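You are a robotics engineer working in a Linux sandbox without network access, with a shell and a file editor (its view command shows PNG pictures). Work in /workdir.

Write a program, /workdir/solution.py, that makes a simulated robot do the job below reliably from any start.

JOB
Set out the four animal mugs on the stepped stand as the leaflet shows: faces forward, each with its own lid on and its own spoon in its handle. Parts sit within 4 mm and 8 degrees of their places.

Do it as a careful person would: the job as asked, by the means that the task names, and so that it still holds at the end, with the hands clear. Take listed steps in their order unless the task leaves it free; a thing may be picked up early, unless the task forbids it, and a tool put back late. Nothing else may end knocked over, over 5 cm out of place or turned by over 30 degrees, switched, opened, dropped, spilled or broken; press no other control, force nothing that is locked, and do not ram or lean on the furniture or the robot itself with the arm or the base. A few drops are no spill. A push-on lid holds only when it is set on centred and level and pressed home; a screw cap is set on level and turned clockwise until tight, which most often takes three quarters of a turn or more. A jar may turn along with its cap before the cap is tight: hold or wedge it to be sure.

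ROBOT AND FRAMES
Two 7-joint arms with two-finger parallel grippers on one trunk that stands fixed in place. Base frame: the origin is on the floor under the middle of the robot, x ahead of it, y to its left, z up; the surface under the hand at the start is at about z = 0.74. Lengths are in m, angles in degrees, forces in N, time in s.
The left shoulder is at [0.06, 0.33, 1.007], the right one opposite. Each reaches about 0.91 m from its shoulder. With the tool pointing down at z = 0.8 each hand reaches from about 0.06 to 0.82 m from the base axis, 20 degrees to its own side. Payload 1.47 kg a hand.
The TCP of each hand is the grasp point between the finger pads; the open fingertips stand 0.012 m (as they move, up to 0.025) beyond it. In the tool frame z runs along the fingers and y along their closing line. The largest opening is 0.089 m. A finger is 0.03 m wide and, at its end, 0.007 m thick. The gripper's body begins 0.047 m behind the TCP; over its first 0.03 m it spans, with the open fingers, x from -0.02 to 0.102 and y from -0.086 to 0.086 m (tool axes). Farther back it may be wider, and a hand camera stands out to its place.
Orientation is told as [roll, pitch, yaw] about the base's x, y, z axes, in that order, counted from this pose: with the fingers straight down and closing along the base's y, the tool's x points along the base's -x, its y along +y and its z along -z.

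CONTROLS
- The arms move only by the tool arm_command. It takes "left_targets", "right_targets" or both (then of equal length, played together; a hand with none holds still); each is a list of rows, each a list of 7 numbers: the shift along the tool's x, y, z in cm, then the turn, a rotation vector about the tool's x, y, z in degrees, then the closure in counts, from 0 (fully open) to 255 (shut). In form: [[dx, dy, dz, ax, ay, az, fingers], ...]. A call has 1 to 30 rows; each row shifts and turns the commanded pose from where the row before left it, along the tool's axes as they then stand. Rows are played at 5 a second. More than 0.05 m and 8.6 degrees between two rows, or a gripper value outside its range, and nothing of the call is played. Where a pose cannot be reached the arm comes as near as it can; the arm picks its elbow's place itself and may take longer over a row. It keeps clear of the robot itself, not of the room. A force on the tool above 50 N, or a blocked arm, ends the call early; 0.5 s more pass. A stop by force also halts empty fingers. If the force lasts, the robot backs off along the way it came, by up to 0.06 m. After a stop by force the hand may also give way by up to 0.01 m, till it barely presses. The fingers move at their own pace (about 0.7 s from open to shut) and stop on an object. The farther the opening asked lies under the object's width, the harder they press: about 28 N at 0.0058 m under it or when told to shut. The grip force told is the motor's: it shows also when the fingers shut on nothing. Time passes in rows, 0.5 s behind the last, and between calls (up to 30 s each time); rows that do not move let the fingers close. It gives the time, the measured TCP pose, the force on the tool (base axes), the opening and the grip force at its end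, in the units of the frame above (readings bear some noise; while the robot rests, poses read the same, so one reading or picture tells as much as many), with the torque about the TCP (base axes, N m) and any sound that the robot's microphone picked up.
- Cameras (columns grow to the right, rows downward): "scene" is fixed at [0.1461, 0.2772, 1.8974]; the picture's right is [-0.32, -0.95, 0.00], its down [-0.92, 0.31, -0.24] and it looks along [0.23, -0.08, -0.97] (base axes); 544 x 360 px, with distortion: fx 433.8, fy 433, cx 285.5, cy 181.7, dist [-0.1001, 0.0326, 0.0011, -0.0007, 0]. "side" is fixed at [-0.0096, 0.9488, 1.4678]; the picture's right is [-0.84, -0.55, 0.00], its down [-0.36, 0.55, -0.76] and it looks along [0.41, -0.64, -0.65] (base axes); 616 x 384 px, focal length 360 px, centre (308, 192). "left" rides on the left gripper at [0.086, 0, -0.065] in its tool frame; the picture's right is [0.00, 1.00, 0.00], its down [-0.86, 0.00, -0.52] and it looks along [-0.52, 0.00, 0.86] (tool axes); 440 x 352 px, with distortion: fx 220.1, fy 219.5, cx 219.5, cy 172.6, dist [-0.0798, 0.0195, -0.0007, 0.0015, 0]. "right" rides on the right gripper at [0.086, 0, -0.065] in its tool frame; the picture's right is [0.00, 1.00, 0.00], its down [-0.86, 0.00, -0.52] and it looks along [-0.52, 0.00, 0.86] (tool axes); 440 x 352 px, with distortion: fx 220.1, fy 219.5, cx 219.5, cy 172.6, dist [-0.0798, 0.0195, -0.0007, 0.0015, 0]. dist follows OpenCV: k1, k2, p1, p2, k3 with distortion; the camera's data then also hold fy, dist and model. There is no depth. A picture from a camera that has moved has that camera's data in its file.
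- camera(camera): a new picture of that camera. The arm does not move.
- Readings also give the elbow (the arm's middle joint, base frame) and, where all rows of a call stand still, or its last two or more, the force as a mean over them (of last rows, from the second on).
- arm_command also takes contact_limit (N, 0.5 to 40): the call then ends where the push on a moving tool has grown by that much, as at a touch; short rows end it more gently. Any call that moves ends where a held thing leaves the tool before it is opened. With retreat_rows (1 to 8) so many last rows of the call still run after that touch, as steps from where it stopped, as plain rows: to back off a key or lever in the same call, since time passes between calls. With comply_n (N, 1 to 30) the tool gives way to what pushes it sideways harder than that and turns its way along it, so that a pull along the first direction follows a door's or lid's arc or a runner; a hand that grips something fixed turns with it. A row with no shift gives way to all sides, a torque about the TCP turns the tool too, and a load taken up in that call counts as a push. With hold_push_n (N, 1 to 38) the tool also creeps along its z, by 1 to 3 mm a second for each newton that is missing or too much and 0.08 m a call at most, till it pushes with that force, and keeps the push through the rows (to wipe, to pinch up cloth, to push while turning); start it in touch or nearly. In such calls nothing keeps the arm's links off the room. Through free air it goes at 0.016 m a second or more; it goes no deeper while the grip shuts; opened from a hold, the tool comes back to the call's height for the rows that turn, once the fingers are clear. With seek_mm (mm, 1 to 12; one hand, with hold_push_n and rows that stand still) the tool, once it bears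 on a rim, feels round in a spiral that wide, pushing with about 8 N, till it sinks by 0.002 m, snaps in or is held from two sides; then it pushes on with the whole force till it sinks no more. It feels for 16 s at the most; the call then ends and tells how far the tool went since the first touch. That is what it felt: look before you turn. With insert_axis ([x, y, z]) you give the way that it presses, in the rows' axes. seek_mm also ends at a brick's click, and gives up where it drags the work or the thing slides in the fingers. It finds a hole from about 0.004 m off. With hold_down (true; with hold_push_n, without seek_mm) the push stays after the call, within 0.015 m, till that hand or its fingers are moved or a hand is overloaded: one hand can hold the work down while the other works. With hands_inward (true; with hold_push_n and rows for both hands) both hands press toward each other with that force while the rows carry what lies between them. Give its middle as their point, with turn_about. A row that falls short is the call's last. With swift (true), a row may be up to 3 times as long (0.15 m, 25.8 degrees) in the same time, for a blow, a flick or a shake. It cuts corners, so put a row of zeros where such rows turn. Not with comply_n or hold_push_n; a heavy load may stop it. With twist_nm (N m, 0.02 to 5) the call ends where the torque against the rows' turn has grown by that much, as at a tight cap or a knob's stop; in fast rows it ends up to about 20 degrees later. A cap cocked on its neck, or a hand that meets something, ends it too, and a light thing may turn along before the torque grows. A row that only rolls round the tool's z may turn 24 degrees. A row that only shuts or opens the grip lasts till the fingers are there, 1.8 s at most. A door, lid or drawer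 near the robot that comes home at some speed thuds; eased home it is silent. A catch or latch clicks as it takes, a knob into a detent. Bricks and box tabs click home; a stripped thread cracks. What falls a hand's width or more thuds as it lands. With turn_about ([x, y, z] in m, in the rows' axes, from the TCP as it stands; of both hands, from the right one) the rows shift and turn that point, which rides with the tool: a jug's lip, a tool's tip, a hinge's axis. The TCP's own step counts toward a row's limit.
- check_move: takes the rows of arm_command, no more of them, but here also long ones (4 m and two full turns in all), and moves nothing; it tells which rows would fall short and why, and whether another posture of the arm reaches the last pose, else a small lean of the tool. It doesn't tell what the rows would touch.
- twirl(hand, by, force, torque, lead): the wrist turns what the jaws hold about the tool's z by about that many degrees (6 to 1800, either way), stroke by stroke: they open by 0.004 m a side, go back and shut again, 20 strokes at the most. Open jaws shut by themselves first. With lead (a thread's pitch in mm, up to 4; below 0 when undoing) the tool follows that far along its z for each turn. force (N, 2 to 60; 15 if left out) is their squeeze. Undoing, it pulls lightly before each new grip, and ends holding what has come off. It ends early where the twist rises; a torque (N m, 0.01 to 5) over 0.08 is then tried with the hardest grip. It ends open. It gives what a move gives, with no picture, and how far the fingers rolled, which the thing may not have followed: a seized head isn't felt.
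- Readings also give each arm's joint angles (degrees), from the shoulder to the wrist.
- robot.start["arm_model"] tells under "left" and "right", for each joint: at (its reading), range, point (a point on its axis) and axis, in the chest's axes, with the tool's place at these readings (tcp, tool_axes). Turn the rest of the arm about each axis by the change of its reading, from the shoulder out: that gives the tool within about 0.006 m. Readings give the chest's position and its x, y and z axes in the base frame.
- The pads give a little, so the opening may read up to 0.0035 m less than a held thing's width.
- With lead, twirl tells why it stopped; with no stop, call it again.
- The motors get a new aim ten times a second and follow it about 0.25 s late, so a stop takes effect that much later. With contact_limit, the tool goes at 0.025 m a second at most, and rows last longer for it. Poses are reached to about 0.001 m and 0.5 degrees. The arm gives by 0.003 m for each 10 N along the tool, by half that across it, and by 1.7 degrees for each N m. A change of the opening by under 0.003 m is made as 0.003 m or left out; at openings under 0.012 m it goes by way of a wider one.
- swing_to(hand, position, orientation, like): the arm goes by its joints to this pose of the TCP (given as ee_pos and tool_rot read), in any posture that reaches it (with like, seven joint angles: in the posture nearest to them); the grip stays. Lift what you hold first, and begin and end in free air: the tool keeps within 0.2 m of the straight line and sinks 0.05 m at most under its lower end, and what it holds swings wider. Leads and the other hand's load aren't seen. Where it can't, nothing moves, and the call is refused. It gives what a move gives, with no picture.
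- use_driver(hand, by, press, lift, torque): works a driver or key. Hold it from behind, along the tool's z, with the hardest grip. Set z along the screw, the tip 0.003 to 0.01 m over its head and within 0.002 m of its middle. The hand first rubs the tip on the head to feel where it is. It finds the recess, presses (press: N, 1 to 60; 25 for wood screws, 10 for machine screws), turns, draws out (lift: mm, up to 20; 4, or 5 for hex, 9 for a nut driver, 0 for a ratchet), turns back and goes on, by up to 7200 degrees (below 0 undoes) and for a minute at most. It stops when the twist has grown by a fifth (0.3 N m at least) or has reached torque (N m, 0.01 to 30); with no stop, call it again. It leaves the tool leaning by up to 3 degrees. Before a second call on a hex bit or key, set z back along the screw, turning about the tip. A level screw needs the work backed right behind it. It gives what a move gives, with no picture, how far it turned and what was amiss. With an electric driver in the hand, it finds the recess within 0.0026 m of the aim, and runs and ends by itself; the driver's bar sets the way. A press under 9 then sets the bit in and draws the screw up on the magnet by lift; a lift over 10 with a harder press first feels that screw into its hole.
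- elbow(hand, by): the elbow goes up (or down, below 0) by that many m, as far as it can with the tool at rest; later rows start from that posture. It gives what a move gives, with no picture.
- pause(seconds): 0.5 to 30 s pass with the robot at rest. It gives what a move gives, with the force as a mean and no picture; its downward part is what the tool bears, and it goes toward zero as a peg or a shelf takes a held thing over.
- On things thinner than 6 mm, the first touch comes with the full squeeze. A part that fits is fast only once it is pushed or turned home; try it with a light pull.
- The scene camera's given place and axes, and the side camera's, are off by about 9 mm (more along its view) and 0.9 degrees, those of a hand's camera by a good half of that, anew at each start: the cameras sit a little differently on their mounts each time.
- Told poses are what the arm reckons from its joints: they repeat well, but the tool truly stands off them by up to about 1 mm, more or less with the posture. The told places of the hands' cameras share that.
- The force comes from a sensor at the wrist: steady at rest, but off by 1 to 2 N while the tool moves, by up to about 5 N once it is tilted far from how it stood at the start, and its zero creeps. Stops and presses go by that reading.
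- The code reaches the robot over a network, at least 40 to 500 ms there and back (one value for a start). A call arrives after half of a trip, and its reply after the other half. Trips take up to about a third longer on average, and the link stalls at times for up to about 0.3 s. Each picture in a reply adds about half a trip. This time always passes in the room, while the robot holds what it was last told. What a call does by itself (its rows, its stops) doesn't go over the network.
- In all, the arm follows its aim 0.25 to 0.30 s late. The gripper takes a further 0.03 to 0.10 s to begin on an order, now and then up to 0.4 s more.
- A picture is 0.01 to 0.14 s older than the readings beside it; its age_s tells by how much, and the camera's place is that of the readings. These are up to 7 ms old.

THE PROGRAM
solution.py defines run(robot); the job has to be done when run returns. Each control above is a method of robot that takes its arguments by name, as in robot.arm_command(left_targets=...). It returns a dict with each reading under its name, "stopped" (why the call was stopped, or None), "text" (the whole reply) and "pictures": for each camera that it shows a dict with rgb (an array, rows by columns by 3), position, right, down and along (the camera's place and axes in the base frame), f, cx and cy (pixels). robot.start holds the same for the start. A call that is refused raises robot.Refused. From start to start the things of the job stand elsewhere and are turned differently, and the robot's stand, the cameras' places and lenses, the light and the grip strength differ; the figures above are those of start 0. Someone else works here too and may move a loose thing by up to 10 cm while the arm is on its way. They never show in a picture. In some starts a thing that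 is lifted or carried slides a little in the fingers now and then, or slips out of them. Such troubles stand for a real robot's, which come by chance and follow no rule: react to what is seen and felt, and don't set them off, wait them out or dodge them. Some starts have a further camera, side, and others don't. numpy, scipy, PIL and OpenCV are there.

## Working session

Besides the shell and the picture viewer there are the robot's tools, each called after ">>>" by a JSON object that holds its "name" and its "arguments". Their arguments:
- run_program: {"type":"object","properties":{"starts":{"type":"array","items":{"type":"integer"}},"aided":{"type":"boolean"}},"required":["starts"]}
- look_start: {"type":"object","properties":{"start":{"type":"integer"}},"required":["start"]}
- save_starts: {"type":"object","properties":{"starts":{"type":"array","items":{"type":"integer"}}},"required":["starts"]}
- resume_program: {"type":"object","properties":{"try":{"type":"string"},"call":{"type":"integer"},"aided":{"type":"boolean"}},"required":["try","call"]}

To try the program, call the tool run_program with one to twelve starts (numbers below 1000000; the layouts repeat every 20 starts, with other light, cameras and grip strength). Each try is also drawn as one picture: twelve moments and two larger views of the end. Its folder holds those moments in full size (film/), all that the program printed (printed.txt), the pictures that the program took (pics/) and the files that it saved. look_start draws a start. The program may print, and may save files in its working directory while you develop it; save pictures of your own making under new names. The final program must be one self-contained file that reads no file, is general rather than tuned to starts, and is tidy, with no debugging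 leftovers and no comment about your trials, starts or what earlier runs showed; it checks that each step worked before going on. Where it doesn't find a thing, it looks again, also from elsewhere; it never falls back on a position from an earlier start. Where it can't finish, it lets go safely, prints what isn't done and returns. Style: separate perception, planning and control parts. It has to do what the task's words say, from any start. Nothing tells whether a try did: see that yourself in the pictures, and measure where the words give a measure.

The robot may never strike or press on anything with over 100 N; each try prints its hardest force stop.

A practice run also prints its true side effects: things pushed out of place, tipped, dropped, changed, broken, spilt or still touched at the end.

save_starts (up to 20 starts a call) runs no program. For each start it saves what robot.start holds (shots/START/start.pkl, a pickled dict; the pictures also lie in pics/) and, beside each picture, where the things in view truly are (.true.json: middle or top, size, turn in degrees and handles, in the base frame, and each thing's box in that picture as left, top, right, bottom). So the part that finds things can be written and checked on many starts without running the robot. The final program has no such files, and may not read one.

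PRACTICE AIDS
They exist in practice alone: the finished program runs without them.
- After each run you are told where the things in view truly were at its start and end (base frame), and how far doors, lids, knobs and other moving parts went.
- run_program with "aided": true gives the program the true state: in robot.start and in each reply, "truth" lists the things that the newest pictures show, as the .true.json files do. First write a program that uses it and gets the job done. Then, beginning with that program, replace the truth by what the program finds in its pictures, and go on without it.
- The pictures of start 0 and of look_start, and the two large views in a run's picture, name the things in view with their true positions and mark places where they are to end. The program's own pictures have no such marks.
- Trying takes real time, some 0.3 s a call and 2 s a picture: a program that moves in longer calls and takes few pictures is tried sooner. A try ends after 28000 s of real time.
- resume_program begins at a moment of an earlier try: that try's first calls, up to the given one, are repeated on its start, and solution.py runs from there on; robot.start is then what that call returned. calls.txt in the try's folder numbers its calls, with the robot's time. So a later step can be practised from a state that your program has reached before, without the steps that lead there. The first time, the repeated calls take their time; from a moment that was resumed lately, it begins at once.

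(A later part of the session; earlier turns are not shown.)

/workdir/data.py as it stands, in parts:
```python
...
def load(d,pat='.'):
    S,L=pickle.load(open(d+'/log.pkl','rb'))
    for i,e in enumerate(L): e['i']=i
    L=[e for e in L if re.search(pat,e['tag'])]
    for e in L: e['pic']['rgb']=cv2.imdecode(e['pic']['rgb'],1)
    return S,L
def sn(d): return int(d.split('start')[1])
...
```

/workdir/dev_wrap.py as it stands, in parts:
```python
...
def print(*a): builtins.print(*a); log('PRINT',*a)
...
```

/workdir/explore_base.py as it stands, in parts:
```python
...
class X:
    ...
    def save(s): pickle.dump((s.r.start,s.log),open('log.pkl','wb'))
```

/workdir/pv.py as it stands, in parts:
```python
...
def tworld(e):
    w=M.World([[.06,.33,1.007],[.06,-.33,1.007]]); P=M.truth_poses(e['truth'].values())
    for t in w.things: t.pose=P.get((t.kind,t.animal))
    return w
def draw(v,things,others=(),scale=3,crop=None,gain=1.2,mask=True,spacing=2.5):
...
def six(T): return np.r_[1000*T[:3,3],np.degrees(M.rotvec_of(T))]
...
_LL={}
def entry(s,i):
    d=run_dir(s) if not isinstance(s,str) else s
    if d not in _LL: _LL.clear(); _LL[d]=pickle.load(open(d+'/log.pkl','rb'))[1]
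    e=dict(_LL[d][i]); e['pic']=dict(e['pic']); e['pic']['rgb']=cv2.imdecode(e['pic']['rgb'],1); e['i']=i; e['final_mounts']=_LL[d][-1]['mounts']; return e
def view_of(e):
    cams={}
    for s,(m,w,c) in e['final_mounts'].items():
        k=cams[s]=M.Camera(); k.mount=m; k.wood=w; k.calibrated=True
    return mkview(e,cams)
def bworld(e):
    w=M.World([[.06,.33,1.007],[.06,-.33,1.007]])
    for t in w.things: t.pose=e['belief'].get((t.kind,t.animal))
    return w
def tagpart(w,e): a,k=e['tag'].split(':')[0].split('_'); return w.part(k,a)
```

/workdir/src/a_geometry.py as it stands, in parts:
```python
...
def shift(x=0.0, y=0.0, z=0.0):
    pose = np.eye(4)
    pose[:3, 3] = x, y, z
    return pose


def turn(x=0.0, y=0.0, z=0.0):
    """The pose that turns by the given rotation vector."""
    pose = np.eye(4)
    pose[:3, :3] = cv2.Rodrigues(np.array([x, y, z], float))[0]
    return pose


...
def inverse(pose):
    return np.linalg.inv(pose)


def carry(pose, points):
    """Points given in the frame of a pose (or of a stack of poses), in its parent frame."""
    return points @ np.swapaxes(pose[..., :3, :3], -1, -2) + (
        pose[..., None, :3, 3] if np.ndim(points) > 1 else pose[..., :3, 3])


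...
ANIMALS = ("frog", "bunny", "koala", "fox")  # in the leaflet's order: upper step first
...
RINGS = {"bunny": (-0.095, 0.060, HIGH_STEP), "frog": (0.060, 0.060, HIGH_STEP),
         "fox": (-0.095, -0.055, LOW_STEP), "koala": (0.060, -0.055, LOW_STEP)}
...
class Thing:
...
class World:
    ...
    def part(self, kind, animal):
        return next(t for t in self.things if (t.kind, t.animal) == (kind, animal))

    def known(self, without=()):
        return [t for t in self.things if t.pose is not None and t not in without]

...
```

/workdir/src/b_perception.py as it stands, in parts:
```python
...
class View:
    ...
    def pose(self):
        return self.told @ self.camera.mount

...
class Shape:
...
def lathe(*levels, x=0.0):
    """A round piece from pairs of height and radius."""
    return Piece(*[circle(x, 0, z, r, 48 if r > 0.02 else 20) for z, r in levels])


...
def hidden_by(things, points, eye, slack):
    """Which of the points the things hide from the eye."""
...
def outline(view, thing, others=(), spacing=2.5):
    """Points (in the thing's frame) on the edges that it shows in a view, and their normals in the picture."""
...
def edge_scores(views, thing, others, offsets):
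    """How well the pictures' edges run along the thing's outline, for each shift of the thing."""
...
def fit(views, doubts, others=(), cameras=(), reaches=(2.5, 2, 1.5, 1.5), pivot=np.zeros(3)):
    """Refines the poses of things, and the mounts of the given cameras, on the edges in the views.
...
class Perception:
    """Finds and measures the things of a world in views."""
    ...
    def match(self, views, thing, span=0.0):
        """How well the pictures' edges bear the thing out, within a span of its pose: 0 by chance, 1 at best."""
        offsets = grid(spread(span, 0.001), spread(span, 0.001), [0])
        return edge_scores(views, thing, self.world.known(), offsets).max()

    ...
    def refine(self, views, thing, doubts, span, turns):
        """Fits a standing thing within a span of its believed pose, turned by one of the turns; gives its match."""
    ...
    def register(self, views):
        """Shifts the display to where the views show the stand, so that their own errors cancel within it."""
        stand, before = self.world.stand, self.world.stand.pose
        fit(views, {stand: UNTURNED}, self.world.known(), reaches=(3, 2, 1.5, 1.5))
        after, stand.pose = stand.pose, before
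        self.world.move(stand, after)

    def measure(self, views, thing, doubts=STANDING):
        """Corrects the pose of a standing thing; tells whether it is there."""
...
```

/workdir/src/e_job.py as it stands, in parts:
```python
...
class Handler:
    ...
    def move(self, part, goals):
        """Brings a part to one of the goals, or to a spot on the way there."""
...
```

```bash
cd /workdir && cat t_diff.py; echo ------; cat t_diff2.py; echo ------; cat pv.py; echo -----; cat dev_wrap.py; echo ----; cat odd.py; ls runs | tail -60
```

```text
# differential measurement of a mug against the stand, in the views at hover, at touch-down and after letting go
from pv import *
import pv,glob,collections
np.set_printoptions(precision=2,suppress=True,linewidth=220)
R=pickle.load(open('acc.pkl','rb')); by=collections.defaultdict(list)
for d,(l,b,t,m) in R.items(): by[l].append(six(M.inverse(t['stand',None])@b['stand',None]))
rows=[]
for d in sorted(sum([glob.glob('runs/'+p+'*') for p in sys.argv[2:]],[])):
    entry(d,0); L=pv._LL[d]; l=R[d][0]; mean=np.clip(np.mean(by[l],0),-.5,.5)
    for i,e0 in enumerate(L):
        tag=e0['tag']
        if not re.search(r'_mug:move/(verify|set_down/watch)$',tag): continue
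        e=entry(d,i); w=bworld(e); tw=tworld(e); mug=tagpart(w,e); v=view_of(e); P=M.Perception(w); tm=tw.part('mug',mug.animal)
        if mug.pose is None or tm.pose is None or np.linalg.norm((mug.pose-tm.pose)[:3,3])>.02: continue
        S=tw.stand.pose@M.shift(mean[0]/1000,mean[1]/1000)@M.turn(z=mean[5]*M.DEG); ring=M.shift(*M.RINGS[mug.animal]); c=M.shift(x=.0175)
        true=six(M.inverse(S@ring@c)@tm.pose@c)
        if np.linalg.norm(true[:2])>15: continue
        s0=w.stand.pose
        if tag.endswith('verify'): P.refine([v],mug,M.STANDING,.006,range(-12,13,3)); kind=2
        else: P.measure_held(v,mug,e['aim']); kind=int(true[2]<8)
        old=six(M.inverse(s0@ring@c)@mug.pose@c)
        n=len(M.outline(v,w.stand,w.known())[0])
        M.fit([v],{w.stand:np.array([.002,.002,1e-5,1e-5,1e-5,1e-5])},w.known(),reaches=(3,2,1.5,1.5))
        new=six(M.inverse(w.stand.pose@ring@c)@mug.pose@c)
        rows.append(np.r_[kind,n,P.match([v],w.stand),true[[0,1,5]],old[[0,1,5]],new[[0,1,5]],sn(d),i])
np.save(sys.argv[1],np.array(rows))
------
import numpy as np
np.set_printoptions(precision=2,suppress=True,linewidth=220)
A=np.vstack([np.load('d1.npy'),np.load('d2.npy')])
for k in range(3):
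    B=A[A[:,0]==k]; print(k,len(B),'n',np.percentile(B[:,1],[0,10,50]),'m',np.percentile(B[:,2],[0,10,50]))
    for n,s in (('old',6),('new',9)):
        E=B[:,s:s+3]-B[:,3:6]; print('  ',n,E.mean(0),E.std(0),np.percentile(np.linalg.norm(E[:,:2],axis=1),[50,90,99,100]))
------
from data import *
import sys,time,os
exe('src/a_geometry.py','src/b_perception.py','src/c_planning.py','truthworld.py')
import __main__ as M
globals().update({k:v for k,v in M.__dict__.items() if not k.startswith('__')})
def mkview(e,cams): 
    v=M.View(cams[e['side']],e['pic'],e['read'][e['side']+'_grip_width']); v.e=e; return v
def tworld(e):
    w=M.World([[.06,.33,1.007],[.06,-.33,1.007]]); P=M.truth_poses(e['truth'].values())
    for t in w.things: t.pose=P.get((t.kind,t.animal))
    return w
def draw(v,things,others=(),scale=3,crop=None,gain=1.2,mask=True,spacing=2.5):
    rgb=v.rgb*gain
    if mask: rgb=rgb+(1-v.free[...,None])*np.array([0,0,50])
    im=cv2.resize(rgb.clip(0,255).astype(np.uint8)[:,:,::-1],None,fx=scale,fy=scale,interpolation=cv2.INTER_CUBIC)
    for t in things:
        P,n=M.outline(v,t,others,spacing)
        if len(P):
            for u in v.project(M.carry(t.pose,P)): cv2.circle(im,(int(round((u[0]+.5)*scale-.5)),int(round((u[1]+.5)*scale-.5))),1 if scale>2 else 0,(255,255,0),-1)
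    if crop is not None:
        c,h=crop; c=v.project(c); c=np.clip(np.round(c),h,np.array(v.rgb.shape[1::-1])-h).astype(int); im=im[(c[1]-h)*scale:(c[1]+h)*scale,(c[0]-h)*scale:(c[0]+h)*scale]
    return np.ascontiguousarray(im)
def six(T): return np.r_[1000*T[:3,3],np.degrees(M.rotvec_of(T))]
def cams_of(d):
    m=pickle.load(open('mounts.pkl','rb'))[d]; cams={}
    for s,(mount,wood) in m.items():
        c=cams[s]=M.Camera(); c.mount=mount; c.wood=wood; c.calibrated=True
    return cams
def part_of(w,e): a,k=e['tag'].split('_')[:2]; return w.part(k,a)
def run_dir(s): return sorted(glob.glob(f'runs/*_start{s}'))[-1]
_LL={}
def entry(s,i):
    d=run_dir(s) if not isinstance(s,str) else s
    if d not in _LL: _LL.clear(); _LL[d]=pickle.load(open(d+'/log.pkl','rb'))[1]
    e=dict(_LL[d][i]); e['pic']=dict(e['pic']); e['pic']['rgb']=cv2.imdecode(e['pic']['rgb'],1); e['i']=i; e['final_mounts']=_LL[d][-1]['mounts']; return e
def view_of(e):
    cams={}
    for s,(m,w,c) in e['final_mounts'].items():
        k=cams[s]=M.Camera(); k.mount=m; k.wood=w; k.calibrated=True
    return mkview(e,cams)
def bworld(e):
    w=M.World([[.06,.33,1.007],[.06,-.33,1.007]])
    for t in w.things: t.pose=e['belief'].get((t.kind,t.animal))
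    return w
def tagpart(w,e): a,k=e['tag'].split(':')[0].split('_'); return w.part(k,a)
-----


# ---------------- development logging (not part of the final program) ----------------
import pickle, sys, time, traceback, builtins
np.set_printoptions(precision=1,suppress=True,linewidth=200)
_out=open('dev.txt','w')
def log(*a): builtins.print(*a,file=_out,flush=True)
def print(*a): builtins.print(*a); log('PRINT',*a)
def _six(T): return np.r_[1000*T[:3,3],np.degrees(rotvec_of(T))]
def _stack():
    f=sys._getframe(2); names=[]; part=None
    while f:
        n=f.f_code.co_name
        if n in('overlook','comb','survey','find_again','study_lid','study_spoon','review','reach_for','watch','set_down','put_back','move','set_out','verify','lift'): names.append(n)
        if n=='set_out': part=f.f_locals.get('part')
        f=f.f_back
    return (str(part).replace(' ','_')+':' if part else '')+'/'.join(n for n in names[::-1] if n!='set_out')
class Rec:
    def __init__(s,robot):
        s.robot=robot; s.start=robot.start; s.Refused=robot.Refused; s.log=[]; s.truth={}; s.last=robot.start; s.n=0; s.note(robot.start); s.job=None; s.fresh=[]
    def note(s,r):
        for t in r.get('truth',[]) or []: s.truth[t['name']]=t
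    def __getattr__(s,name):
        def f(**k):
            try: r=getattr(s.robot,name)(**k)
            except s.Refused as e: s.n+=1; log('  REFUSED',s.n,_stack(),str(e)[:150]); raise
            s.n+=1; s.note(r)
            if name=='camera':
                pic=dict(r['pictures'][k['camera']]); pic['rgb']=cv2.imencode('.png',pic['rgb'])[1]; s.fresh=[t['name'] for t in r.get('truth',[]) or []]
                s.log.append(dict(tag=_stack(),side=k['camera'],pic=pic,truth=dict(s.truth),fresh=s.fresh,call=s.n,read={a:b for a,b in s.last.items() if a not in('pictures','text','truth','arm_model')},
                    aim=s.job.rig.hands[k['camera']].aim,belief={(t.kind,t.animal):t.pose for t in s.job.world.things},mounts={a:(c.mount,c.wood,c.calibrated) for a,c in s.job.rig.perception.cameras.items()}))
            else:
                s.last=r
                if r['stopped'] and not ('as much as was asked' in r['stopped'] and 'set_down' in _stack()): log('  STOP',s.n,_stack(),r['stopped'][:200])
            return r
        return f
    def err(s,thing):
        if thing.kind=='lying spoon' and thing.pose is not None:
            ts=[t for n,t in s.truth.items() if NAMES.get(n)==('spoon',thing.animal)]
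            return f"dc{1000*(carry(thing.pose@LAID,np.array([0,0,.055]))-ts[0]['centre'])} yaw{yaw_of(thing.pose)/DEG:.0f}/{ts[0]['yaw']} tilt{ts[0]['tilt']}" if ts else ''
        ts=[t for n,t in s.truth.items() if NAMES.get(n)==(thing.kind,thing.animal)]
        if not ts or thing.pose is None: return ''
        P=thing.pose
        if thing.kind=='spoon': P=P@shift(z=.055); P=upright(P[0,3],P[1,3],P[2,3]-.055,yaw_of(P))
        e=_six(inverse(truth_pose(ts[0]))@P); return f"err{e[[0,1,2,5]]}"+(f" TILT{ts[0]['tilt']}" if ts[0]['tilt']>2 else '')+('' if ts[0]['name'] in s.fresh else ' (old)')
R=None
def _wrap(cls,name,after):
    orig=getattr(cls,name)
    def f(self,*a,**k):
        pre=[x.pose if isinstance(x,Thing) else None for x in a]
        try: r=orig(self,*a,**k)
        except Setback as e:
            if name in('move','study','survey'): log(f'  SETBACK {name} n{R.n} p{len(R.log)-1}:',e)
            raise
        after(self,r,pre,*a,**k); return r
    setattr(cls,name,f)
_m=[0]
def _refine(self,r,pre,*a,**k): _m[0]=r
_wrap(Perception,'refine',_refine)
def _at(): return f'n{R.n} p{len(R.log)-1}'
_wrap(Perception,'measure',lambda s,r,pre,views,t,doubts=None: log(f"  {_at()} measure {t} {'ok' if r else 'FAIL'} m{_m[0]:.2f} d{_six(inverse(pre[1])@t.pose)[[0,1,5]]} {R.err(t)}"))
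_wrap(Perception,'belies',lambda s,r,pre,view,t: r and log(f'  {_at()} BELIES {t} FAIL m{s.match([view],t,0.003):.2f} {R.err(t)}'))
def _shows(s,r,pre,views,t):
    if views and sys._getframe(2).f_code.co_name not in('measure','<genexpr>','find_spoons') or 'review' in _stack(): log(f"  {_at()} shows {t} {'ok' if r else 'FAIL'} m{s.match(views,t,0.003):.2f}"+(f" g{glaze_share(views,t,s.world.known()):.2f}" if t.animal else '')+f" {R.err(t)}"+(' review' if 'review' in _stack() else ''))
_wrap(Perception,'shows',_shows)
_ms=mark_strengths
def mark_strengths(*a):
    r=_ms(*a); log(f"  {_at()} marks {a[1]}",[round(float(x),2) for x in r]); return r
_choose=Perception.choose
def _choose2(s,views,t,peaks,*a,**k):
    r=_choose(s,views,t,peaks,*a,**k); log(f"  {_at()} choose {t}",sorted([round(float(p[0]),2) for p in peaks])[::-1][:3],f"m{s.match(best_views(views,t,5),t):.2f}" if r else 'none'); return r
Perception.choose=_choose2
_wrap(Perception,'measure_held',lambda s,r,pre,view,t,tool: log(f"  {_at()} held {t} m{s.match([view],t):.2f} d{_six(inverse(pre[1])@t.pose)} togoal{_six(inverse(s.world.goal_of(t))@t.pose) if t.kind in PART_KINDS else ''} {R.err(t)}"))
_wrap(Perception,'find_missing',lambda s,r,pre,views,around=None: log(f"  {_at()} find_missing({len(views)}) still missing:",[str(t) for t in s.world.missing() if t.kind!='lying spoon']))
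_wrap(Planner,'transfer',lambda s,r,pre,part,goal,h: log(f"{part} {r.side} grasp{np.round(Rotation.from_matrix((r.grasp.tool@FINGERS_DOWN)[:3,:3]).as_euler('xyz',degrees=True))} cost{r.cost:.1f}"+('' if any(r.goal is g for g in goal) else ' RELAY'),'t',R.last['t']))
def _survey(s,r,pre):
    log('survey',_at(),'glare',{k:round(float(v),2) for k,v in s.rig.glare.items()},[_six(c.mount) for c in s.perception.cameras.values()])
    log('   ',' | '.join(f"{t} {R.err(t).replace(' (old)','')}" for t in s.world.things if R.err(t)))
_wrap(Scout,'survey',_survey)
_wrap(Scout,'study',lambda *a: None)
_wrap(Scout,'find_again',lambda s,r,pre,t,spot: log(f"  {_at()} FIND_AGAIN {t}",'NOT FOUND' if t.pose is None else f"d{_six(inverse(pre[0])@t.pose)} {R.err(t)}"))
_wrap(Handler,'move',lambda s,r,pre,t,goal: log(f"  {_at()} placed {t}"+(f" togoal{_six(inverse(s.world.goal_of(t))@t.pose)[[0,1,2,5]]}" if t.kind in PART_KINDS else '')))
_wrap(Rig,'look_at',lambda s,r,pre,*a: r or log(f'  {_at()} NOVIEW',_stack()))
_init=Job.__init__
def _init2(self,robot): _init(self,robot); robot.job=self
Job.__init__=_init2
_run=run
_jr=Job.run
def _jr2(self):
    try: _jr(self)
    except Exception: log(traceback.format_exc()); raise
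Job.run=_jr2
def run(robot):
    global R
    R=Rec(robot); t0=time.process_time()
    try: _run(R)
    except Exception: print(traceback.format_exc())
    log('end',_at(),'t',R.last['t'],'cpu',round(time.process_time()-t0))
    if R.truth:
        P=truth_poses(R.truth.values()); w=World([])
        for t in w.things: t.pose=P.get((t.kind,t.animal))
        log('TRUE',' | '.join(f"{t} {_six(inverse(w.goal_of(t))@t.pose)[[0,1,2,5]]}" for t in w.parts))
    pickle.dump((robot.start,R.log),open('log.pkl','wb'))
----
import sys,re,glob
import numpy as np
def nums(l,key):
    m=re.search(key+r'\[([^\]]*)\]',l); return np.array(m.group(1).split(),float) if m else None
for d in sorted(sum([glob.glob('runs/'+p+'*') for p in sys.argv[1:]],[])):
    print('==',d); last=None
    for l in open(d+'/dev.txt'):
        l=l.rstrip(); show=False
        if re.search('FAIL|STOP|SETBACK|FIND|NOVIEW|REFUSED|RELAY|Traceback|Error|still missing: \\[.+\\]',l): show=True
        if 'shows' in l and 'review' in l: continue
        e=nums(l,'err'); dd=nums(l,' d')
        if e is not None and l.startswith('  n'):
            yaw=abs((e[3]+90)%180-90) if 'lid' in l else abs(e[3])
            if np.hypot(e[0],e[1])>(3.6 if 'spoon' in l else 2.6) or yaw>(4 if 'lid' in l else 3) or abs(e[2])>5: show=True
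        if ' held ' in l and dd is not None and (np.abs(dd[:3]).max()>12 or np.abs(dd[3:]).max()>8): show=True
        if ' marks ' in l:
            v=eval(l[l.index('['):])
            if not v or 0.4<np.mean(v)<0.75: show=True
        if l.startswith('TRUE'):
            bad=[]
            for t in l[5:].split(' | '):
                e=nums(t,' ')
                if np.linalg.norm(e[:3])>2.4 or abs(e[3])>3: bad.append(t)
            print('  TRUE worst:',bad); continue
        if l.startswith('survey'):
            g=[float(x) for x in re.findall(r"': ([\d.]+)",l)]
            if max(g)>0.03: print('  glare',g)
        if l.startswith('PRINT') and ('Not in' in l or 'Cannot' in l or 'Cannot' in l): show=True
        key=re.sub(r'n\d+ p\d+','',l)
        if show and key!=last: print(re.sub(r'\s+',' ',l)[:190]); last=key
011_start109
011_start111
011_start113
011_start116
011_start118
012_start200
012_start201
013_start202
013_start203
013_start204
013_start205
013_start206
013_start207
013_start208
013_start209
013_start210
013_start211
014_start212
014_start213
014_start214
014_start215
014_start216
014_start217
014_start218
014_start219
014_start222
014_start223
015_start224
015_start233
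016_start233
017_start212
018_start212
019_start300
019_start301
019_start302
019_start303
019_start304
019_start305
019_start306
019_start307
019_start308
019_start309
019_start310
019_start311
020_start212
020_start213
021_start212
021_start213
022_start311
022_start312
022_start313
022_start314
022_start315
022_start316
022_start317
022_start318
022_start319
022_start320
022_start321
022_start322
```

```bash
cd /workdir && cat t_reg.py; echo; cat t_acc.py; echo; cat t_acc2.py
```

```text
from pv import *
import pv,glob,collections
R=pickle.load(open('acc.pkl','rb')); by=collections.defaultdict(list)
for d,(l,b,t,m) in R.items(): by[l].append(six(M.inverse(t['stand',None])@b['stand',None]))
rows=[]
for d in sorted(sum([glob.glob('runs/'+p+'*') for p in sys.argv[2:]],[])):
    entry(d,0); L=pv._LL[d]; l=R[d][0]; mean=np.clip(np.mean(by[l],0),-.5,.5); prev=None
    for i,e0 in enumerate(L):
        tag=e0['tag']; first=tag!=prev; prev=tag
        m=re.search(r'_(lid|spoon):move/(verify|set_down/watch)$',tag)
        if not m or not first: continue
        e=entry(d,i); w=bworld(e); tw=tworld(e); part=tagpart(w,e); v=view_of(e); P=M.Perception(w)
        kind={'lid':0,'spoon':1}[m[1]] if m[2]!='verify' else 2
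        t=part if kind==2 else w.part('mug',part.animal); tt=tw.part(t.kind,t.animal)
        if np.linalg.norm((t.pose-tt.pose)[:3,3])>.02: continue
        S=tw.stand.pose@M.shift(mean[0]/1000,mean[1]/1000)@M.turn(z=mean[5]*M.DEG); ring=M.shift(*M.RINGS[t.animal]); c=M.shift(x=.0175*(kind<2))
        true=six(M.inverse(S@ring@c)@tt.pose@c); s0=w.stand.pose
        old=six(M.inverse(s0@ring@c)@t.pose@c)
        P.measure([v],t,M.STANDING if kind==2 else M.UNTURNED)
        new=six(M.inverse(w.stand.pose@ring@c)@t.pose@c)
        rows.append(np.r_[kind,len(M.outline(v,w.stand,w.known())[0]),np.linalg.norm((w.stand.pose-s0)[:2,3])*-1000,true[[0,1,5]],old[[0,1,5]],new[[0,1,5]],sn(d),i])
np.save(sys.argv[1],np.array(rows))

from pv import *
import glob,collections
np.set_printoptions(precision=1,suppress=True,linewidth=220)
R={}
for d in sorted(glob.glob('runs/01[3-9]*')+glob.glob('runs/02*')):
    try: log=pickle.load(open(d+'/log.pkl','rb'))[1]
    except Exception as ex: continue
    e=log[-1]
    if not e['truth'] or e['belief'].get(('stand',None)) is None: continue
    R[d]=(int(d.split('start')[1])%20,e['belief'],M.truth_poses(e['truth'].values()),e['mounts'])
pickle.dump(R,open('acc.pkl','wb'))
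by=collections.defaultdict(list)
for d,(l,b,t,m) in R.items(): by[l].append(six(M.inverse(t['stand',None])@b['stand',None])[[0,1,5]])
for l in sorted(by): print(l,len(by[l]),np.mean(by[l],0),np.std(by[l],0), np.round(np.array(by[l])[:,2],2))

from pv import *
import glob,collections
np.set_printoptions(precision=1,suppress=True,linewidth=220)
R=pickle.load(open('acc.pkl','rb'))
by=collections.defaultdict(list)
for d,(l,b,t,m) in R.items(): by[l].append(six(M.inverse(t['stand',None])@b['stand',None]))
rows=[]
for d,(l,b,t,m) in R.items():
    if '015_' in d: continue
    S=t['stand',None]@M.turn(z=np.clip(np.mean(by[l],0)[5],-.5,.5)*M.DEG)
    for a in M.ANIMALS:
        G=S@M.shift(*M.RINGS[a]); B=b['stand',None]@M.shift(*M.RINGS[a])
        tm=t['mug',a]; 
        # centre of the box is what the truth gives; compare at that point
        P=lambda T: M.carry(T,np.array([.0175,0,0]))
        err=1000*(P(tm)-P(G))[:2]; st=1000*(P(B)-P(G))[:2]; bm=1000*(P(b['mug',a])-P(B))[:2]; me=1000*(P(tm)-P(b['mug',a]))[:2]
        yaw=six(M.inverse(G)@tm)[5]
        if np.linalg.norm(err)>20: continue
        rows.append((d[5:],a,err,st,bm,me,yaw,S[:2,:2].T@err))
for k,n in ((2,'total'),(3,'stand belief'),(4,'believed misfit'),(5,'true-believed'),(7,'total, stand frame')):
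    A=np.array([r[k] for r in rows]); print(n,A.mean(0),A.std(0),np.percentile(np.linalg.norm(A,axis=1),[50,90,99,100]))
print('yaw',np.mean([r[6] for r in rows]),np.std([r[6] for r in rows]))
for a in M.ANIMALS: print(a,np.mean([r[7] for r in rows if r[1]==a],0),np.std([r[7] for r in rows if r[1]==a],0))
for r in sorted(rows,key=lambda r:-np.linalg.norm(r[2]))[:14]: print(*r[:6],round(r[6],1))
print(len(rows))
rows={'lid':[],'spoon':[]}
for d,(l,b,t,m) in R.items():
    if '015_' in d or '020_' in d or '021_' in d: continue
    S=t['stand',None]@M.turn(z=np.clip(np.mean(by[l],0)[5],-.5,.5)*M.DEG)
    for a in M.ANIMALS:
        G=S@M.shift(*M.RINGS[a])
        for k,seat in (('lid',(0,0,M.LID_SEAT)),('spoon',(M.TUBE_X,0,M.SPOON_SEAT))):
            e=six(M.inverse(G@M.shift(*seat))@t[k,a]); e2=six(M.inverse(t['mug',a]@M.shift(*seat))@t[k,a])
            if np.linalg.norm(e[:3])<20: rows[k].append(np.r_[e[[0,1,2,5]],e2[[0,1,2,5]]])
for k,A in rows.items():
    A=np.array(A); print(k,'to stand',A[:,:4].mean(0),A[:,:4].std(0),np.percentile(np.linalg.norm(A[:,:3],axis=1),[50,90,99,100]),'to mug',A[:,4:].mean(0),A[:,4:].std(0),np.percentile(np.linalg.norm(A[:,4:7],axis=1),[50,90,99,100]),np.abs(A[:,3]).max())
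```

```bash
cd /workdir && python - <<'E'
import numpy as np
np.set_printoptions(precision=2,suppress=True,linewidth=220)
A=np.vstack([np.load('d1.npy'),np.load('d2.npy')])
for k in range(3):
    B=A[A[:,0]==k]; E=B[:,9:12]-B[:,3:6]; O=B[:,6:9]-B[:,3:6]
    r=np.linalg.norm(E[:,:2],axis=1)
    print(k,len(B),'new',E.std(0),np.percentile(r,[50,90,99,100]),'old',O.std(0),np.percentile(np.linalg.norm(O[:,:2],axis=1),[50,90,99,100]))
    for i in np.argsort(-r)[:8]: print('   n',B[i,1],'shift',round(-B[i,2],2),'new',E[i],'old',O[i],B[i,12:])
E
```

```text
0 173 new [0.38 0.44 0.3 ] [0.47 0.88 1.43 1.69] old [0.49 0.56 0.3 ] [0.63 1.16 1.89 2.64]
   n 329.0 shift 0.37 new [-1.2   1.19  0.01] old [-1.21  1.34  0.01] [211.  49.]
   n 337.0 shift 0.42 new [-1.3   1.06  0.05] old [-0.79  0.94  0.05] [211.  63.]
   n 387.0 shift 0.18 new [-1.09  0.79  0.16] old [-1.08  0.79  0.16] [313.  55.]
   n 381.0 shift 0.46 new [-0.56  1.21 -0.07] old [-0.61  0.96 -0.07] [211.  76.]
   n 431.0 shift 0.42 new [-0.8   0.99  0.07] old [-1.27  1.36  0.07] [211.  56.]
   n 300.0 shift 0.22 new [-0.32  1.15  0.58] old [-0.66 -0.12  0.58] [300.  49.]
   n 297.0 shift 0.57 new [-1.14  0.32 -0.1 ] old [-1.53 -0.32 -0.1 ] [319.  93.]
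   n 314.0 shift 0.34 new [-0.29  1.14 -0.38] old [-0.27  1.88 -0.38] [313.  62.]
1 171 new [0.46 0.62 0.3 ] [0.52 1.13 2.59 3.23] old [0.53 0.53 0.3 ] [0.61 1.16 1.64 1.81]
   n 70.0 shift 1.33 new [ 1.48  2.87 -0.2 ] old [-0.69 -1.18 -0.2 ] [210.  89.]
   n 387.0 shift 0.56 new [-0.53  2.81 -0.2 ] old [ 0.08  0.58 -0.2 ] [204.  78.]
   n 370.0 shift 0.35 new [-1.1   2.21  0.04] old [ 0.38 -0.54  0.04] [218.  75.]
   n 393.0 shift 0.56 new [-0.66  2.34  0.4 ] old [ 0.29 -0.53  0.4 ] [202.  75.]
   n 372.0 shift 0.48 new [-0.74 -1.27  0.08] old [-0.24 -1.13  0.08] [217.  81.]
   n 393.0 shift 0.56 new [-0.63  1.31 -0.11] old [-0.4   0.79 -0.11] [211. 100.]
   n 265.0 shift 0.19 new [-0.93  1.11  0.01] old [-1.16  0.68  0.01] [211.  94.]
   n 301.0 shift 1.91 new [ 0.08  1.28 -0.33] old [ 0.27 -0.16 -0.33] [210. 103.]
2 173 new [0.5  0.49 0.92] [0.6  1.06 1.86 1.98] old [0.63 0.63 0.67] [0.73 1.42 2.02 2.96]
   n 356.0 shift 0.31 new [-1.96  0.27 -0.17] old [-0.77  0.18 -0.5 ] [211.  65.]
   n 367.0 shift 0.25 new [-1.66  1.06  3.52] old [-0.97  0.37  1.27] [211.  51.]
   n 389.0 shift 0.44 new [-1.44  1.1   0.47] old [-0.69  0.37  0.24] [211.  58.]
   n 253.0 shift 0.3 new [ 0.54  1.29 -1.4 ] old [ 0.41  0.14 -0.01] [308.  46.]
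   n 232.0 shift 0.58 new [ 0.27  1.29 -0.17] old [0.25 0.2  0.44] [312.  51.]
   n 391.0 shift 0.64 new [-0.94  0.86 -0.31] old [-1.14  0.86  1.31] [313.  71.]
   n 250.0 shift 0.43 new [-0.26  1.2   0.24] old [-0.9   1.62  0.73] [313.  50.]
   n 232.0 shift 1.58 new [-0.1   1.2  -0.55] old [ 0.44 -1.11  0.04] [311.  57.]
```

```bash
cd /workdir && export OMP_NUM_THREADS=1 OPENBLAS_NUM_THREADS=1 && cat > t_x.py <<'E'
from pv import *
ims=[]
for s,i in ((204,78),(218,75),(202,75),(210,89)):
    e=entry(s,i); w=bworld(e); tw=tworld(e); part=tagpart(w,e); v=view_of(e); P=M.Perception(w); t=w.part('mug',part.animal)
    p0=t.pose; m0=P.match([v],t)
    P.register([v]); p1=t.pose; m1=P.match([v],t)
    P.measure([v],t,M.UNTURNED); print(e['tag'],six(M.inverse(p0)@p1)[:2],six(M.inverse(p0)@t.pose)[:2],m0,m1,P.match([v],t))
    ims.append(draw(v,[t],w.known(),scale=4,crop=(t.pose[:3,3]+[0,0,.06],90)))
cv2.imwrite('v/x.png',np.vstack([np.hstack(ims[:2]),np.hstack(ims[2:])]))
E
python t_x.py
```

```text
bunny_spoon:move/set_down/watch [-0.12  0.54] [-0.73  2.78] 0.34345385061985473 0.3429202544667162 0.23122033913187615
bunny_spoon:move/set_down/watch [0.16 0.31] [-1.3   3.05] 0.39321939600829997 0.4012098694740013 0.28303588876111896
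bunny_spoon:move/set_down/watch [-0.56 -0.06] [-1.83  2.67] 0.36789691143161046 0.3789923523679591 0.2627462608574384
koala_spoon:move/set_down/watch [1.09 0.75] [-0.97  2.97] 0.08084472411420879 0.07775025614296303 0.0
```

View /workdir/v/x.png

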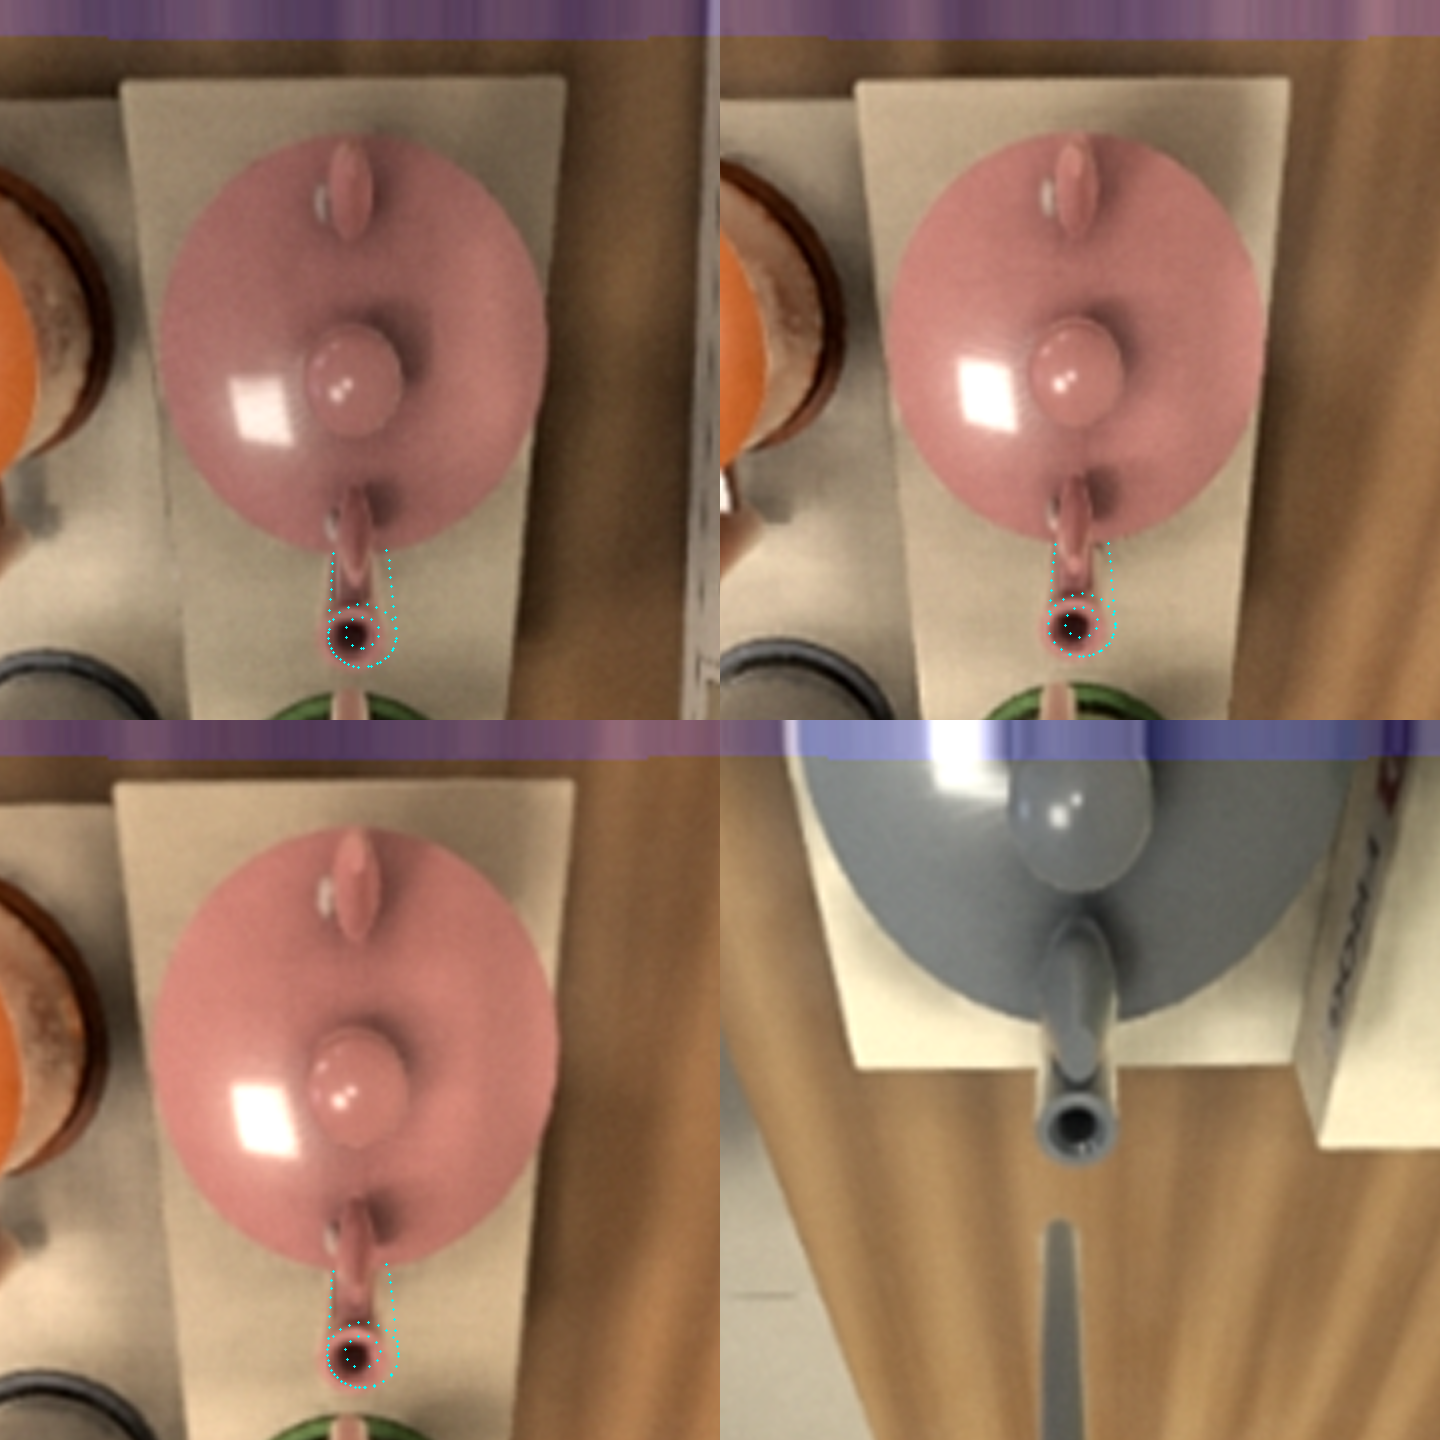

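```bash
cd /workdir && export OMP_NUM_THREADS=1 OPENBLAS_NUM_THREADS=1 && cat > t_x.py <<'E'
from pv import *
for s,i in ((204,78),(210,89)):
    e=entry(s,i); w=bworld(e); tw=tworld(e); part=tagpart(w,e); v=view_of(e); P=M.Perception(w); t=w.part('mug',part.animal)
    pts,n=M.outline(v,t); print(s,len(pts))
    for o in w.known([t]):
        h=M.hidden_by([o],M.carry(t.pose,pts),v.pose[:3,3],-0.0005)
        if h.any(): print('  ',o,h.sum(),six(o.pose))
    pts,n=M.outline(v,t,w.known()); print(len(pts),(pts[:,0]<0.05).sum(), six(M.inverse(t.pose)@w.part('lid',t.animal).pose))
    print(six(M.inverse(t.pose)@v.pose))
E
python t_x.py; grep -n "SIDEWAYS" old/src_v4/*
```

```text
204 409
   bunny lid 350 [513.84 347.24 867.01  -0.    -0.   -91.68]
59 0 [ 0.4  -0.79 65.    0.   -0.    0.56]
[-23.37   1.32 269.46 110.12 109.23  30.21]
210 296
   frog mug 75 [518.63 101.97 762.5    0.    -0.    20.75]
   koala lid 227 [501.09 144.39 829.    -0.    -0.   -92.24]
5 0 [-1.06 -0.15 65.    0.    0.    0.07]
[-42.64   0.48 228.25  94.46  93.68  49.51]
old/src_v4/b_perception.py:292:SIDEWAYS = np.array([1e-5, 0.001, 1e-5, 1e-5, 1e-5, 1e-5])
old/src_v4/e_job.py:319:            self.perception.measure([view], base, SIDEWAYS if part.kind == "spoon" else UNTURNED)
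```

```bash
cd /workdir && export OMP_NUM_THREADS=1 OPENBLAS_NUM_THREADS=1 && cat > t_hd.py <<'E'
from pv import *
import pv,glob,collections
R=pickle.load(open('acc.pkl','rb')); by=collections.defaultdict(list)
for d,(l,b,t,m) in R.items(): by[l].append(six(M.inverse(t['stand',None])@b['stand',None]))
orig=M.shape_of
def shape_of(kind,animal):
    if kind=='handle': s=orig('mug',animal); return M.Shape(s.pieces[1:],s.creases[2:])
    if kind=='mouth': s=orig('mug',animal); return M.Shape([M.lathe((M.TUBE_TOP-0.002, M.TUBE_RADIUS), (M.TUBE_TOP, M.TUBE_RADIUS), x=M.TUBE_X)],s.creases[3:])
    return orig(kind,animal)
M.shape_of=shape_of
rows=[]
for d in sorted(sum([glob.glob('runs/'+p+'*') for p in sys.argv[2:]],[])):
    entry(d,0); L=pv._LL[d]; l=R[d][0]; mean=np.clip(np.mean(by[l],0),-.5,.5); prev=None
    for i,e0 in enumerate(L):
        tag=e0['tag']; first=tag!=prev; prev=tag
        m=re.search(r'_(spoon):move/(set_down/watch)$',tag)
        if not m or not first: continue
        e=entry(d,i); w=bworld(e); tw=tworld(e); part=tagpart(w,e); v=view_of(e); P=M.Perception(w)
        t=w.part('mug',part.animal); tt=tw.part(t.kind,t.animal)
        if np.linalg.norm((t.pose-tt.pose)[:3,3])>.02: continue
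        S=tw.stand.pose@M.shift(mean[0]/1000,mean[1]/1000)@M.turn(z=mean[5]*M.DEG); ring=M.shift(*M.RINGS[t.animal]); c=M.shift(x=.0175)
        true=six(M.inverse(S@ring@c)@tt.pose@c); p0=t.pose
        P.register([v]); p1=t.pose; out=[six(M.inverse(p0)@p1)[:2]]
        for kind in ('handle','mouth'):
            h=M.Thing(kind,t.animal,p1); others=w.known([t])
            M.fit([v],{h:M.UNTURNED},others,reaches=(3,2,1.5,1.5)); out.append(six(M.inverse(p1)@h.pose)[:2]); out.append([len(M.outline(v,h,others)[0]),M.edge_scores([v],h,others,np.zeros((1,3)))[0]])
        P.refine([v],t,M.UNTURNED,.006,[0]); out.append(six(M.inverse(p1)@t.pose)[:2])
        old=six(M.inverse(w.stand.pose@ring@c)@p1@c)
        eye=six(M.inverse(p1@M.shift(M.TUBE_X,0,M.TUBE_TOP))@v.pose)[:3]
        rows.append(np.r_[np.concatenate(out),(true-old)[:2],eye,M.ANIMALS.index(t.animal),sn(d),i])
np.save(sys.argv[1],np.array(rows))
E
(python t_hd.py d1.npy 013 014 & python t_hd.py d2.npy 019 022; wait); python - <<'E'
import numpy as np
np.set_printoptions(precision=2,suppress=True,linewidth=220)
A=np.vstack([np.load('d1.npy'),np.load('d2.npy')])
for n,s in (('reg',0),('handle',2),('mouth',6),('mug',10),('true',12)):
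    E=A[:,s:s+2]; print(n,E.mean(0),E.std(0),np.percentile(np.linalg.norm(E,axis=1),[50,90,99,100]), 'vs true',(E-A[:,12:14]).std(0),np.percentile(np.linalg.norm(E-A[:,12:14],axis=1),[50,90,99,100]))
print(np.percentile(A[:,4:6],[0,5,50],axis=0),np.percentile(A[:,8:10],[0,5,50],axis=0))
for i in np.argsort(-np.linalg.norm(A[:,6:8],axis=1))[:8]: print(A[i])
print(np.corrcoef(A[:,[2,6,10,12]].T)); print(np.corrcoef(A[:,[3,7,11,13]].T))
E
```

```text
reg [ 0.02 -0.03] [0.44 0.46] [0.42 0.99 1.71 1.91] vs true [0.75 0.77] [0.9  1.75 2.19 2.48]
handle [-0.03  0.21] [0.46 0.51] [0.51 1.13 2.   2.92] vs true [0.43 0.65] [0.52 1.18 2.36 4.  ]
mouth [0.11 0.12] [0.46 0.44] [0.49 1.03 1.48 1.71] vs true [0.44 0.51] [0.5  1.04 1.67 1.76]
mug [0.01 0.22] [0.67 0.62] [0.53 1.27 3.74 4.6 ] vs true [0.63 0.63] [0.54 1.21 3.45 4.17]
true [0.11 0.17] [0.55 0.54] [0.61 1.18 1.71 1.89] vs true [0. 0.] [0. 0. 0. 0.]
[[ 4.    0.08]
 [53.    0.32]
 [59.    0.44]] [[ 0.    0.  ]
 [27.    0.28]
 [31.    0.36]]
[   0.71    0.56   -0.2     1.81   65.      0.47   -0.08    1.71   36.      0.39   -0.21    1.81    0.69    1.18 -103.23   -0.61  170.67    2.    210.     97.  ]
[  0.42   0.04   1.07   0.74  60.     0.42   1.51   0.56  31.     0.34   1.12   0.65   0.76  -0.56 -92.56  -2.82 200.94   1.   211.    88.  ]
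[   0.17    0.38    1.18    0.28   61.      0.34    1.42    0.17   33.      0.31    1.25    0.22    1.33   -0.85 -105.86   -3.67  179.9     0.    211.     82.  ]
[ -0.25   0.08   1.03   0.82  60.     0.52   1.1    0.8   32.     0.45   1.08   0.75   1.28   0.72 -84.54   4.75 202.3    3.   208.    87.  ]
[  0.26  -1.9   -0.25   1.36  51.     0.44  -0.03   1.36  26.     0.38  -0.2    1.44  -0.27   0.16 -68.4    2.91 225.54   3.   210.   103.  ]
[ -0.1   -0.17  -1.47   0.73  61.     0.46  -1.24   0.51  32.     0.43  -1.48   0.78  -1.34  -0.12 -68.47   1.23 208.39   3.   310.    87.  ]
[  0.55   0.27  -1.49   0.11  57.     0.45  -1.27   0.06  31.     0.35  -1.52   0.1   -1.59   0.52 -91.12   1.1  205.97   0.   320.    72.  ]
[  1.6   -0.79  -0.66   0.98  15.     0.13  -0.73   1.     4.     0.07  -3.71   0.07   0.36  -0.34  30.64   5.53 233.66   0.   213.    80.  ]
[[1.   0.91 0.79 0.65]
 [0.91 1.   0.67 0.64]
 [0.79 0.67 1.   0.48]
 [0.65 0.64 0.48 1.  ]]
[[1.   0.62 0.52 0.23]
 [0.62 1.   0.61 0.48]
 [0.52 0.61 1.   0.42]
 [0.23 0.48 0.42 1.  ]]
```

```bash
cd /workdir && export OMP_NUM_THREADS=1 OPENBLAS_NUM_THREADS=1 && cat > t_rg.py <<'E'
from pv import *
import pv,glob,collections
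rows=[]
for d in sorted(sum([glob.glob('runs/'+p+'*') for p in sys.argv[2:]],[])):
    entry(d,0); L=pv._LL[d]
    for i,e0 in enumerate(L):
        tag=e0['tag']
        if not re.search(r'_(lid|mug):move/verify$',tag): continue
        e=entry(d,i); w=bworld(e); v=view_of(e); P=M.Perception(w); p0=w.stand.pose
        m0=P.match([v],w.stand); n=len(M.outline(v,w.stand,w.known())[0])
        P.register([v])
        rows.append(np.r_['lid' in tag,six(M.inverse(p0)@w.stand.pose)[:2],n,m0,P.match([v],w.stand),sn(d),i])
np.save(sys.argv[1],np.array(rows))
E
(python t_rg.py d1.npy 013 014 & python t_rg.py d2.npy 019 022; wait); python - <<'E'
import numpy as np
np.set_printoptions(precision=2,suppress=True,linewidth=220)
A=np.vstack([np.load('d1.npy'),np.load('d2.npy')])
r=np.linalg.norm(A[:,1:3],axis=1); print(len(A),np.percentile(r,[50,90,99,100]),np.percentile(A[:,3:6],[0,5,50],axis=0))
for i in np.argsort(-r)[:10]: print(A[i])
E
```

```text
378 [0.5  1.06 1.9  3.55] [[191.     0.33   0.33]
 [232.     0.55   0.56]
 [393.5    0.72   0.72]]
[  1.    -1.96   2.96 222.     0.52   0.66 301.    51.  ]
[  1.    -0.02  -2.31 324.     0.7    0.75 210.    60.  ]
[  1.    -1.56  -1.15 233.     0.62   0.69 301.    57.  ]
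[  1.    -1.41  -1.28 235.     0.57   0.64 311.    63.  ]
[  1.    -1.32  -1.35 234.     0.58   0.64 311.    63.  ]
[  1.    -1.38   1.29 410.     0.73   0.78 321.    62.  ]
[  1.    -1.75  -0.23 231.     0.64   0.69 321.    55.  ]
[  1.     1.41  -1.02 372.     0.68   0.71 301.    52.  ]
[  1.     0.3   -1.62 361.     0.66   0.74 311.    89.  ]
[  1.    -1.58  -0.3  248.     0.61   0.62 301.    44.  ]
```

```bash
cd /workdir && export OMP_NUM_THREADS=1 OPENBLAS_NUM_THREADS=1 && cat > t_rg.py <<'E'
from pv import *
import pv,glob,collections
rows=[]; rng=np.random.default_rng(0)
for d in sorted(sum([glob.glob('runs/'+p+'*') for p in sys.argv[2:]],[])):
    entry(d,0); L=pv._LL[d]; prev=None
    for i,e0 in enumerate(L):
        tag=e0['tag']; first=tag!=prev; prev=tag
        if not first or not re.search(r'_(lid|mug|spoon):move/(verify|set_down/watch)$',tag): continue
        e=entry(d,i); w=bworld(e); v=view_of(e); P=M.Perception(w); p0=w.stand.pose
        P.register([v]); p1=w.stand.pose; a=rng.uniform(0,7); row=[]
        for reaches in ((3,2,1.5,1.5),(5,3,2,1.5),(6,4,3,2,1.5)):
          for size in (0,.004):
            w.move(w.stand,M.shift(size*np.cos(a),size*np.sin(a))@p1); q=w.stand.pose
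            M.fit([v],{w.stand:M.UNTURNED},w.known(),reaches=reaches); row.append(np.linalg.norm(six(M.inverse(p1)@w.stand.pose)[:2])); w.stand.pose=q
        rows.append(row)
np.save(sys.argv[1],np.array(rows))
E
(python t_rg.py d1.npy 019_start30[0-5] & python t_rg.py d2.npy 022_start31[1-6]; wait); python - <<'E'
import numpy as np
np.set_printoptions(precision=2,suppress=True,linewidth=220)
A=np.vstack([np.load('d1.npy'),np.load('d2.npy')])
print(len(A)); print(np.percentile(A,[50,90,97,99,100],axis=0))
E
```

```text
256
[[0.01 0.04 0.01 0.02 0.01 0.02]
 [0.03 5.36 0.04 0.19 0.04 0.19]
 [0.05 5.65 0.06 5.61 0.06 5.56]
 [0.05 5.88 0.08 5.72 0.08 5.7 ]
 [0.16 6.32 1.62 6.32 1.65 6.32]]
```

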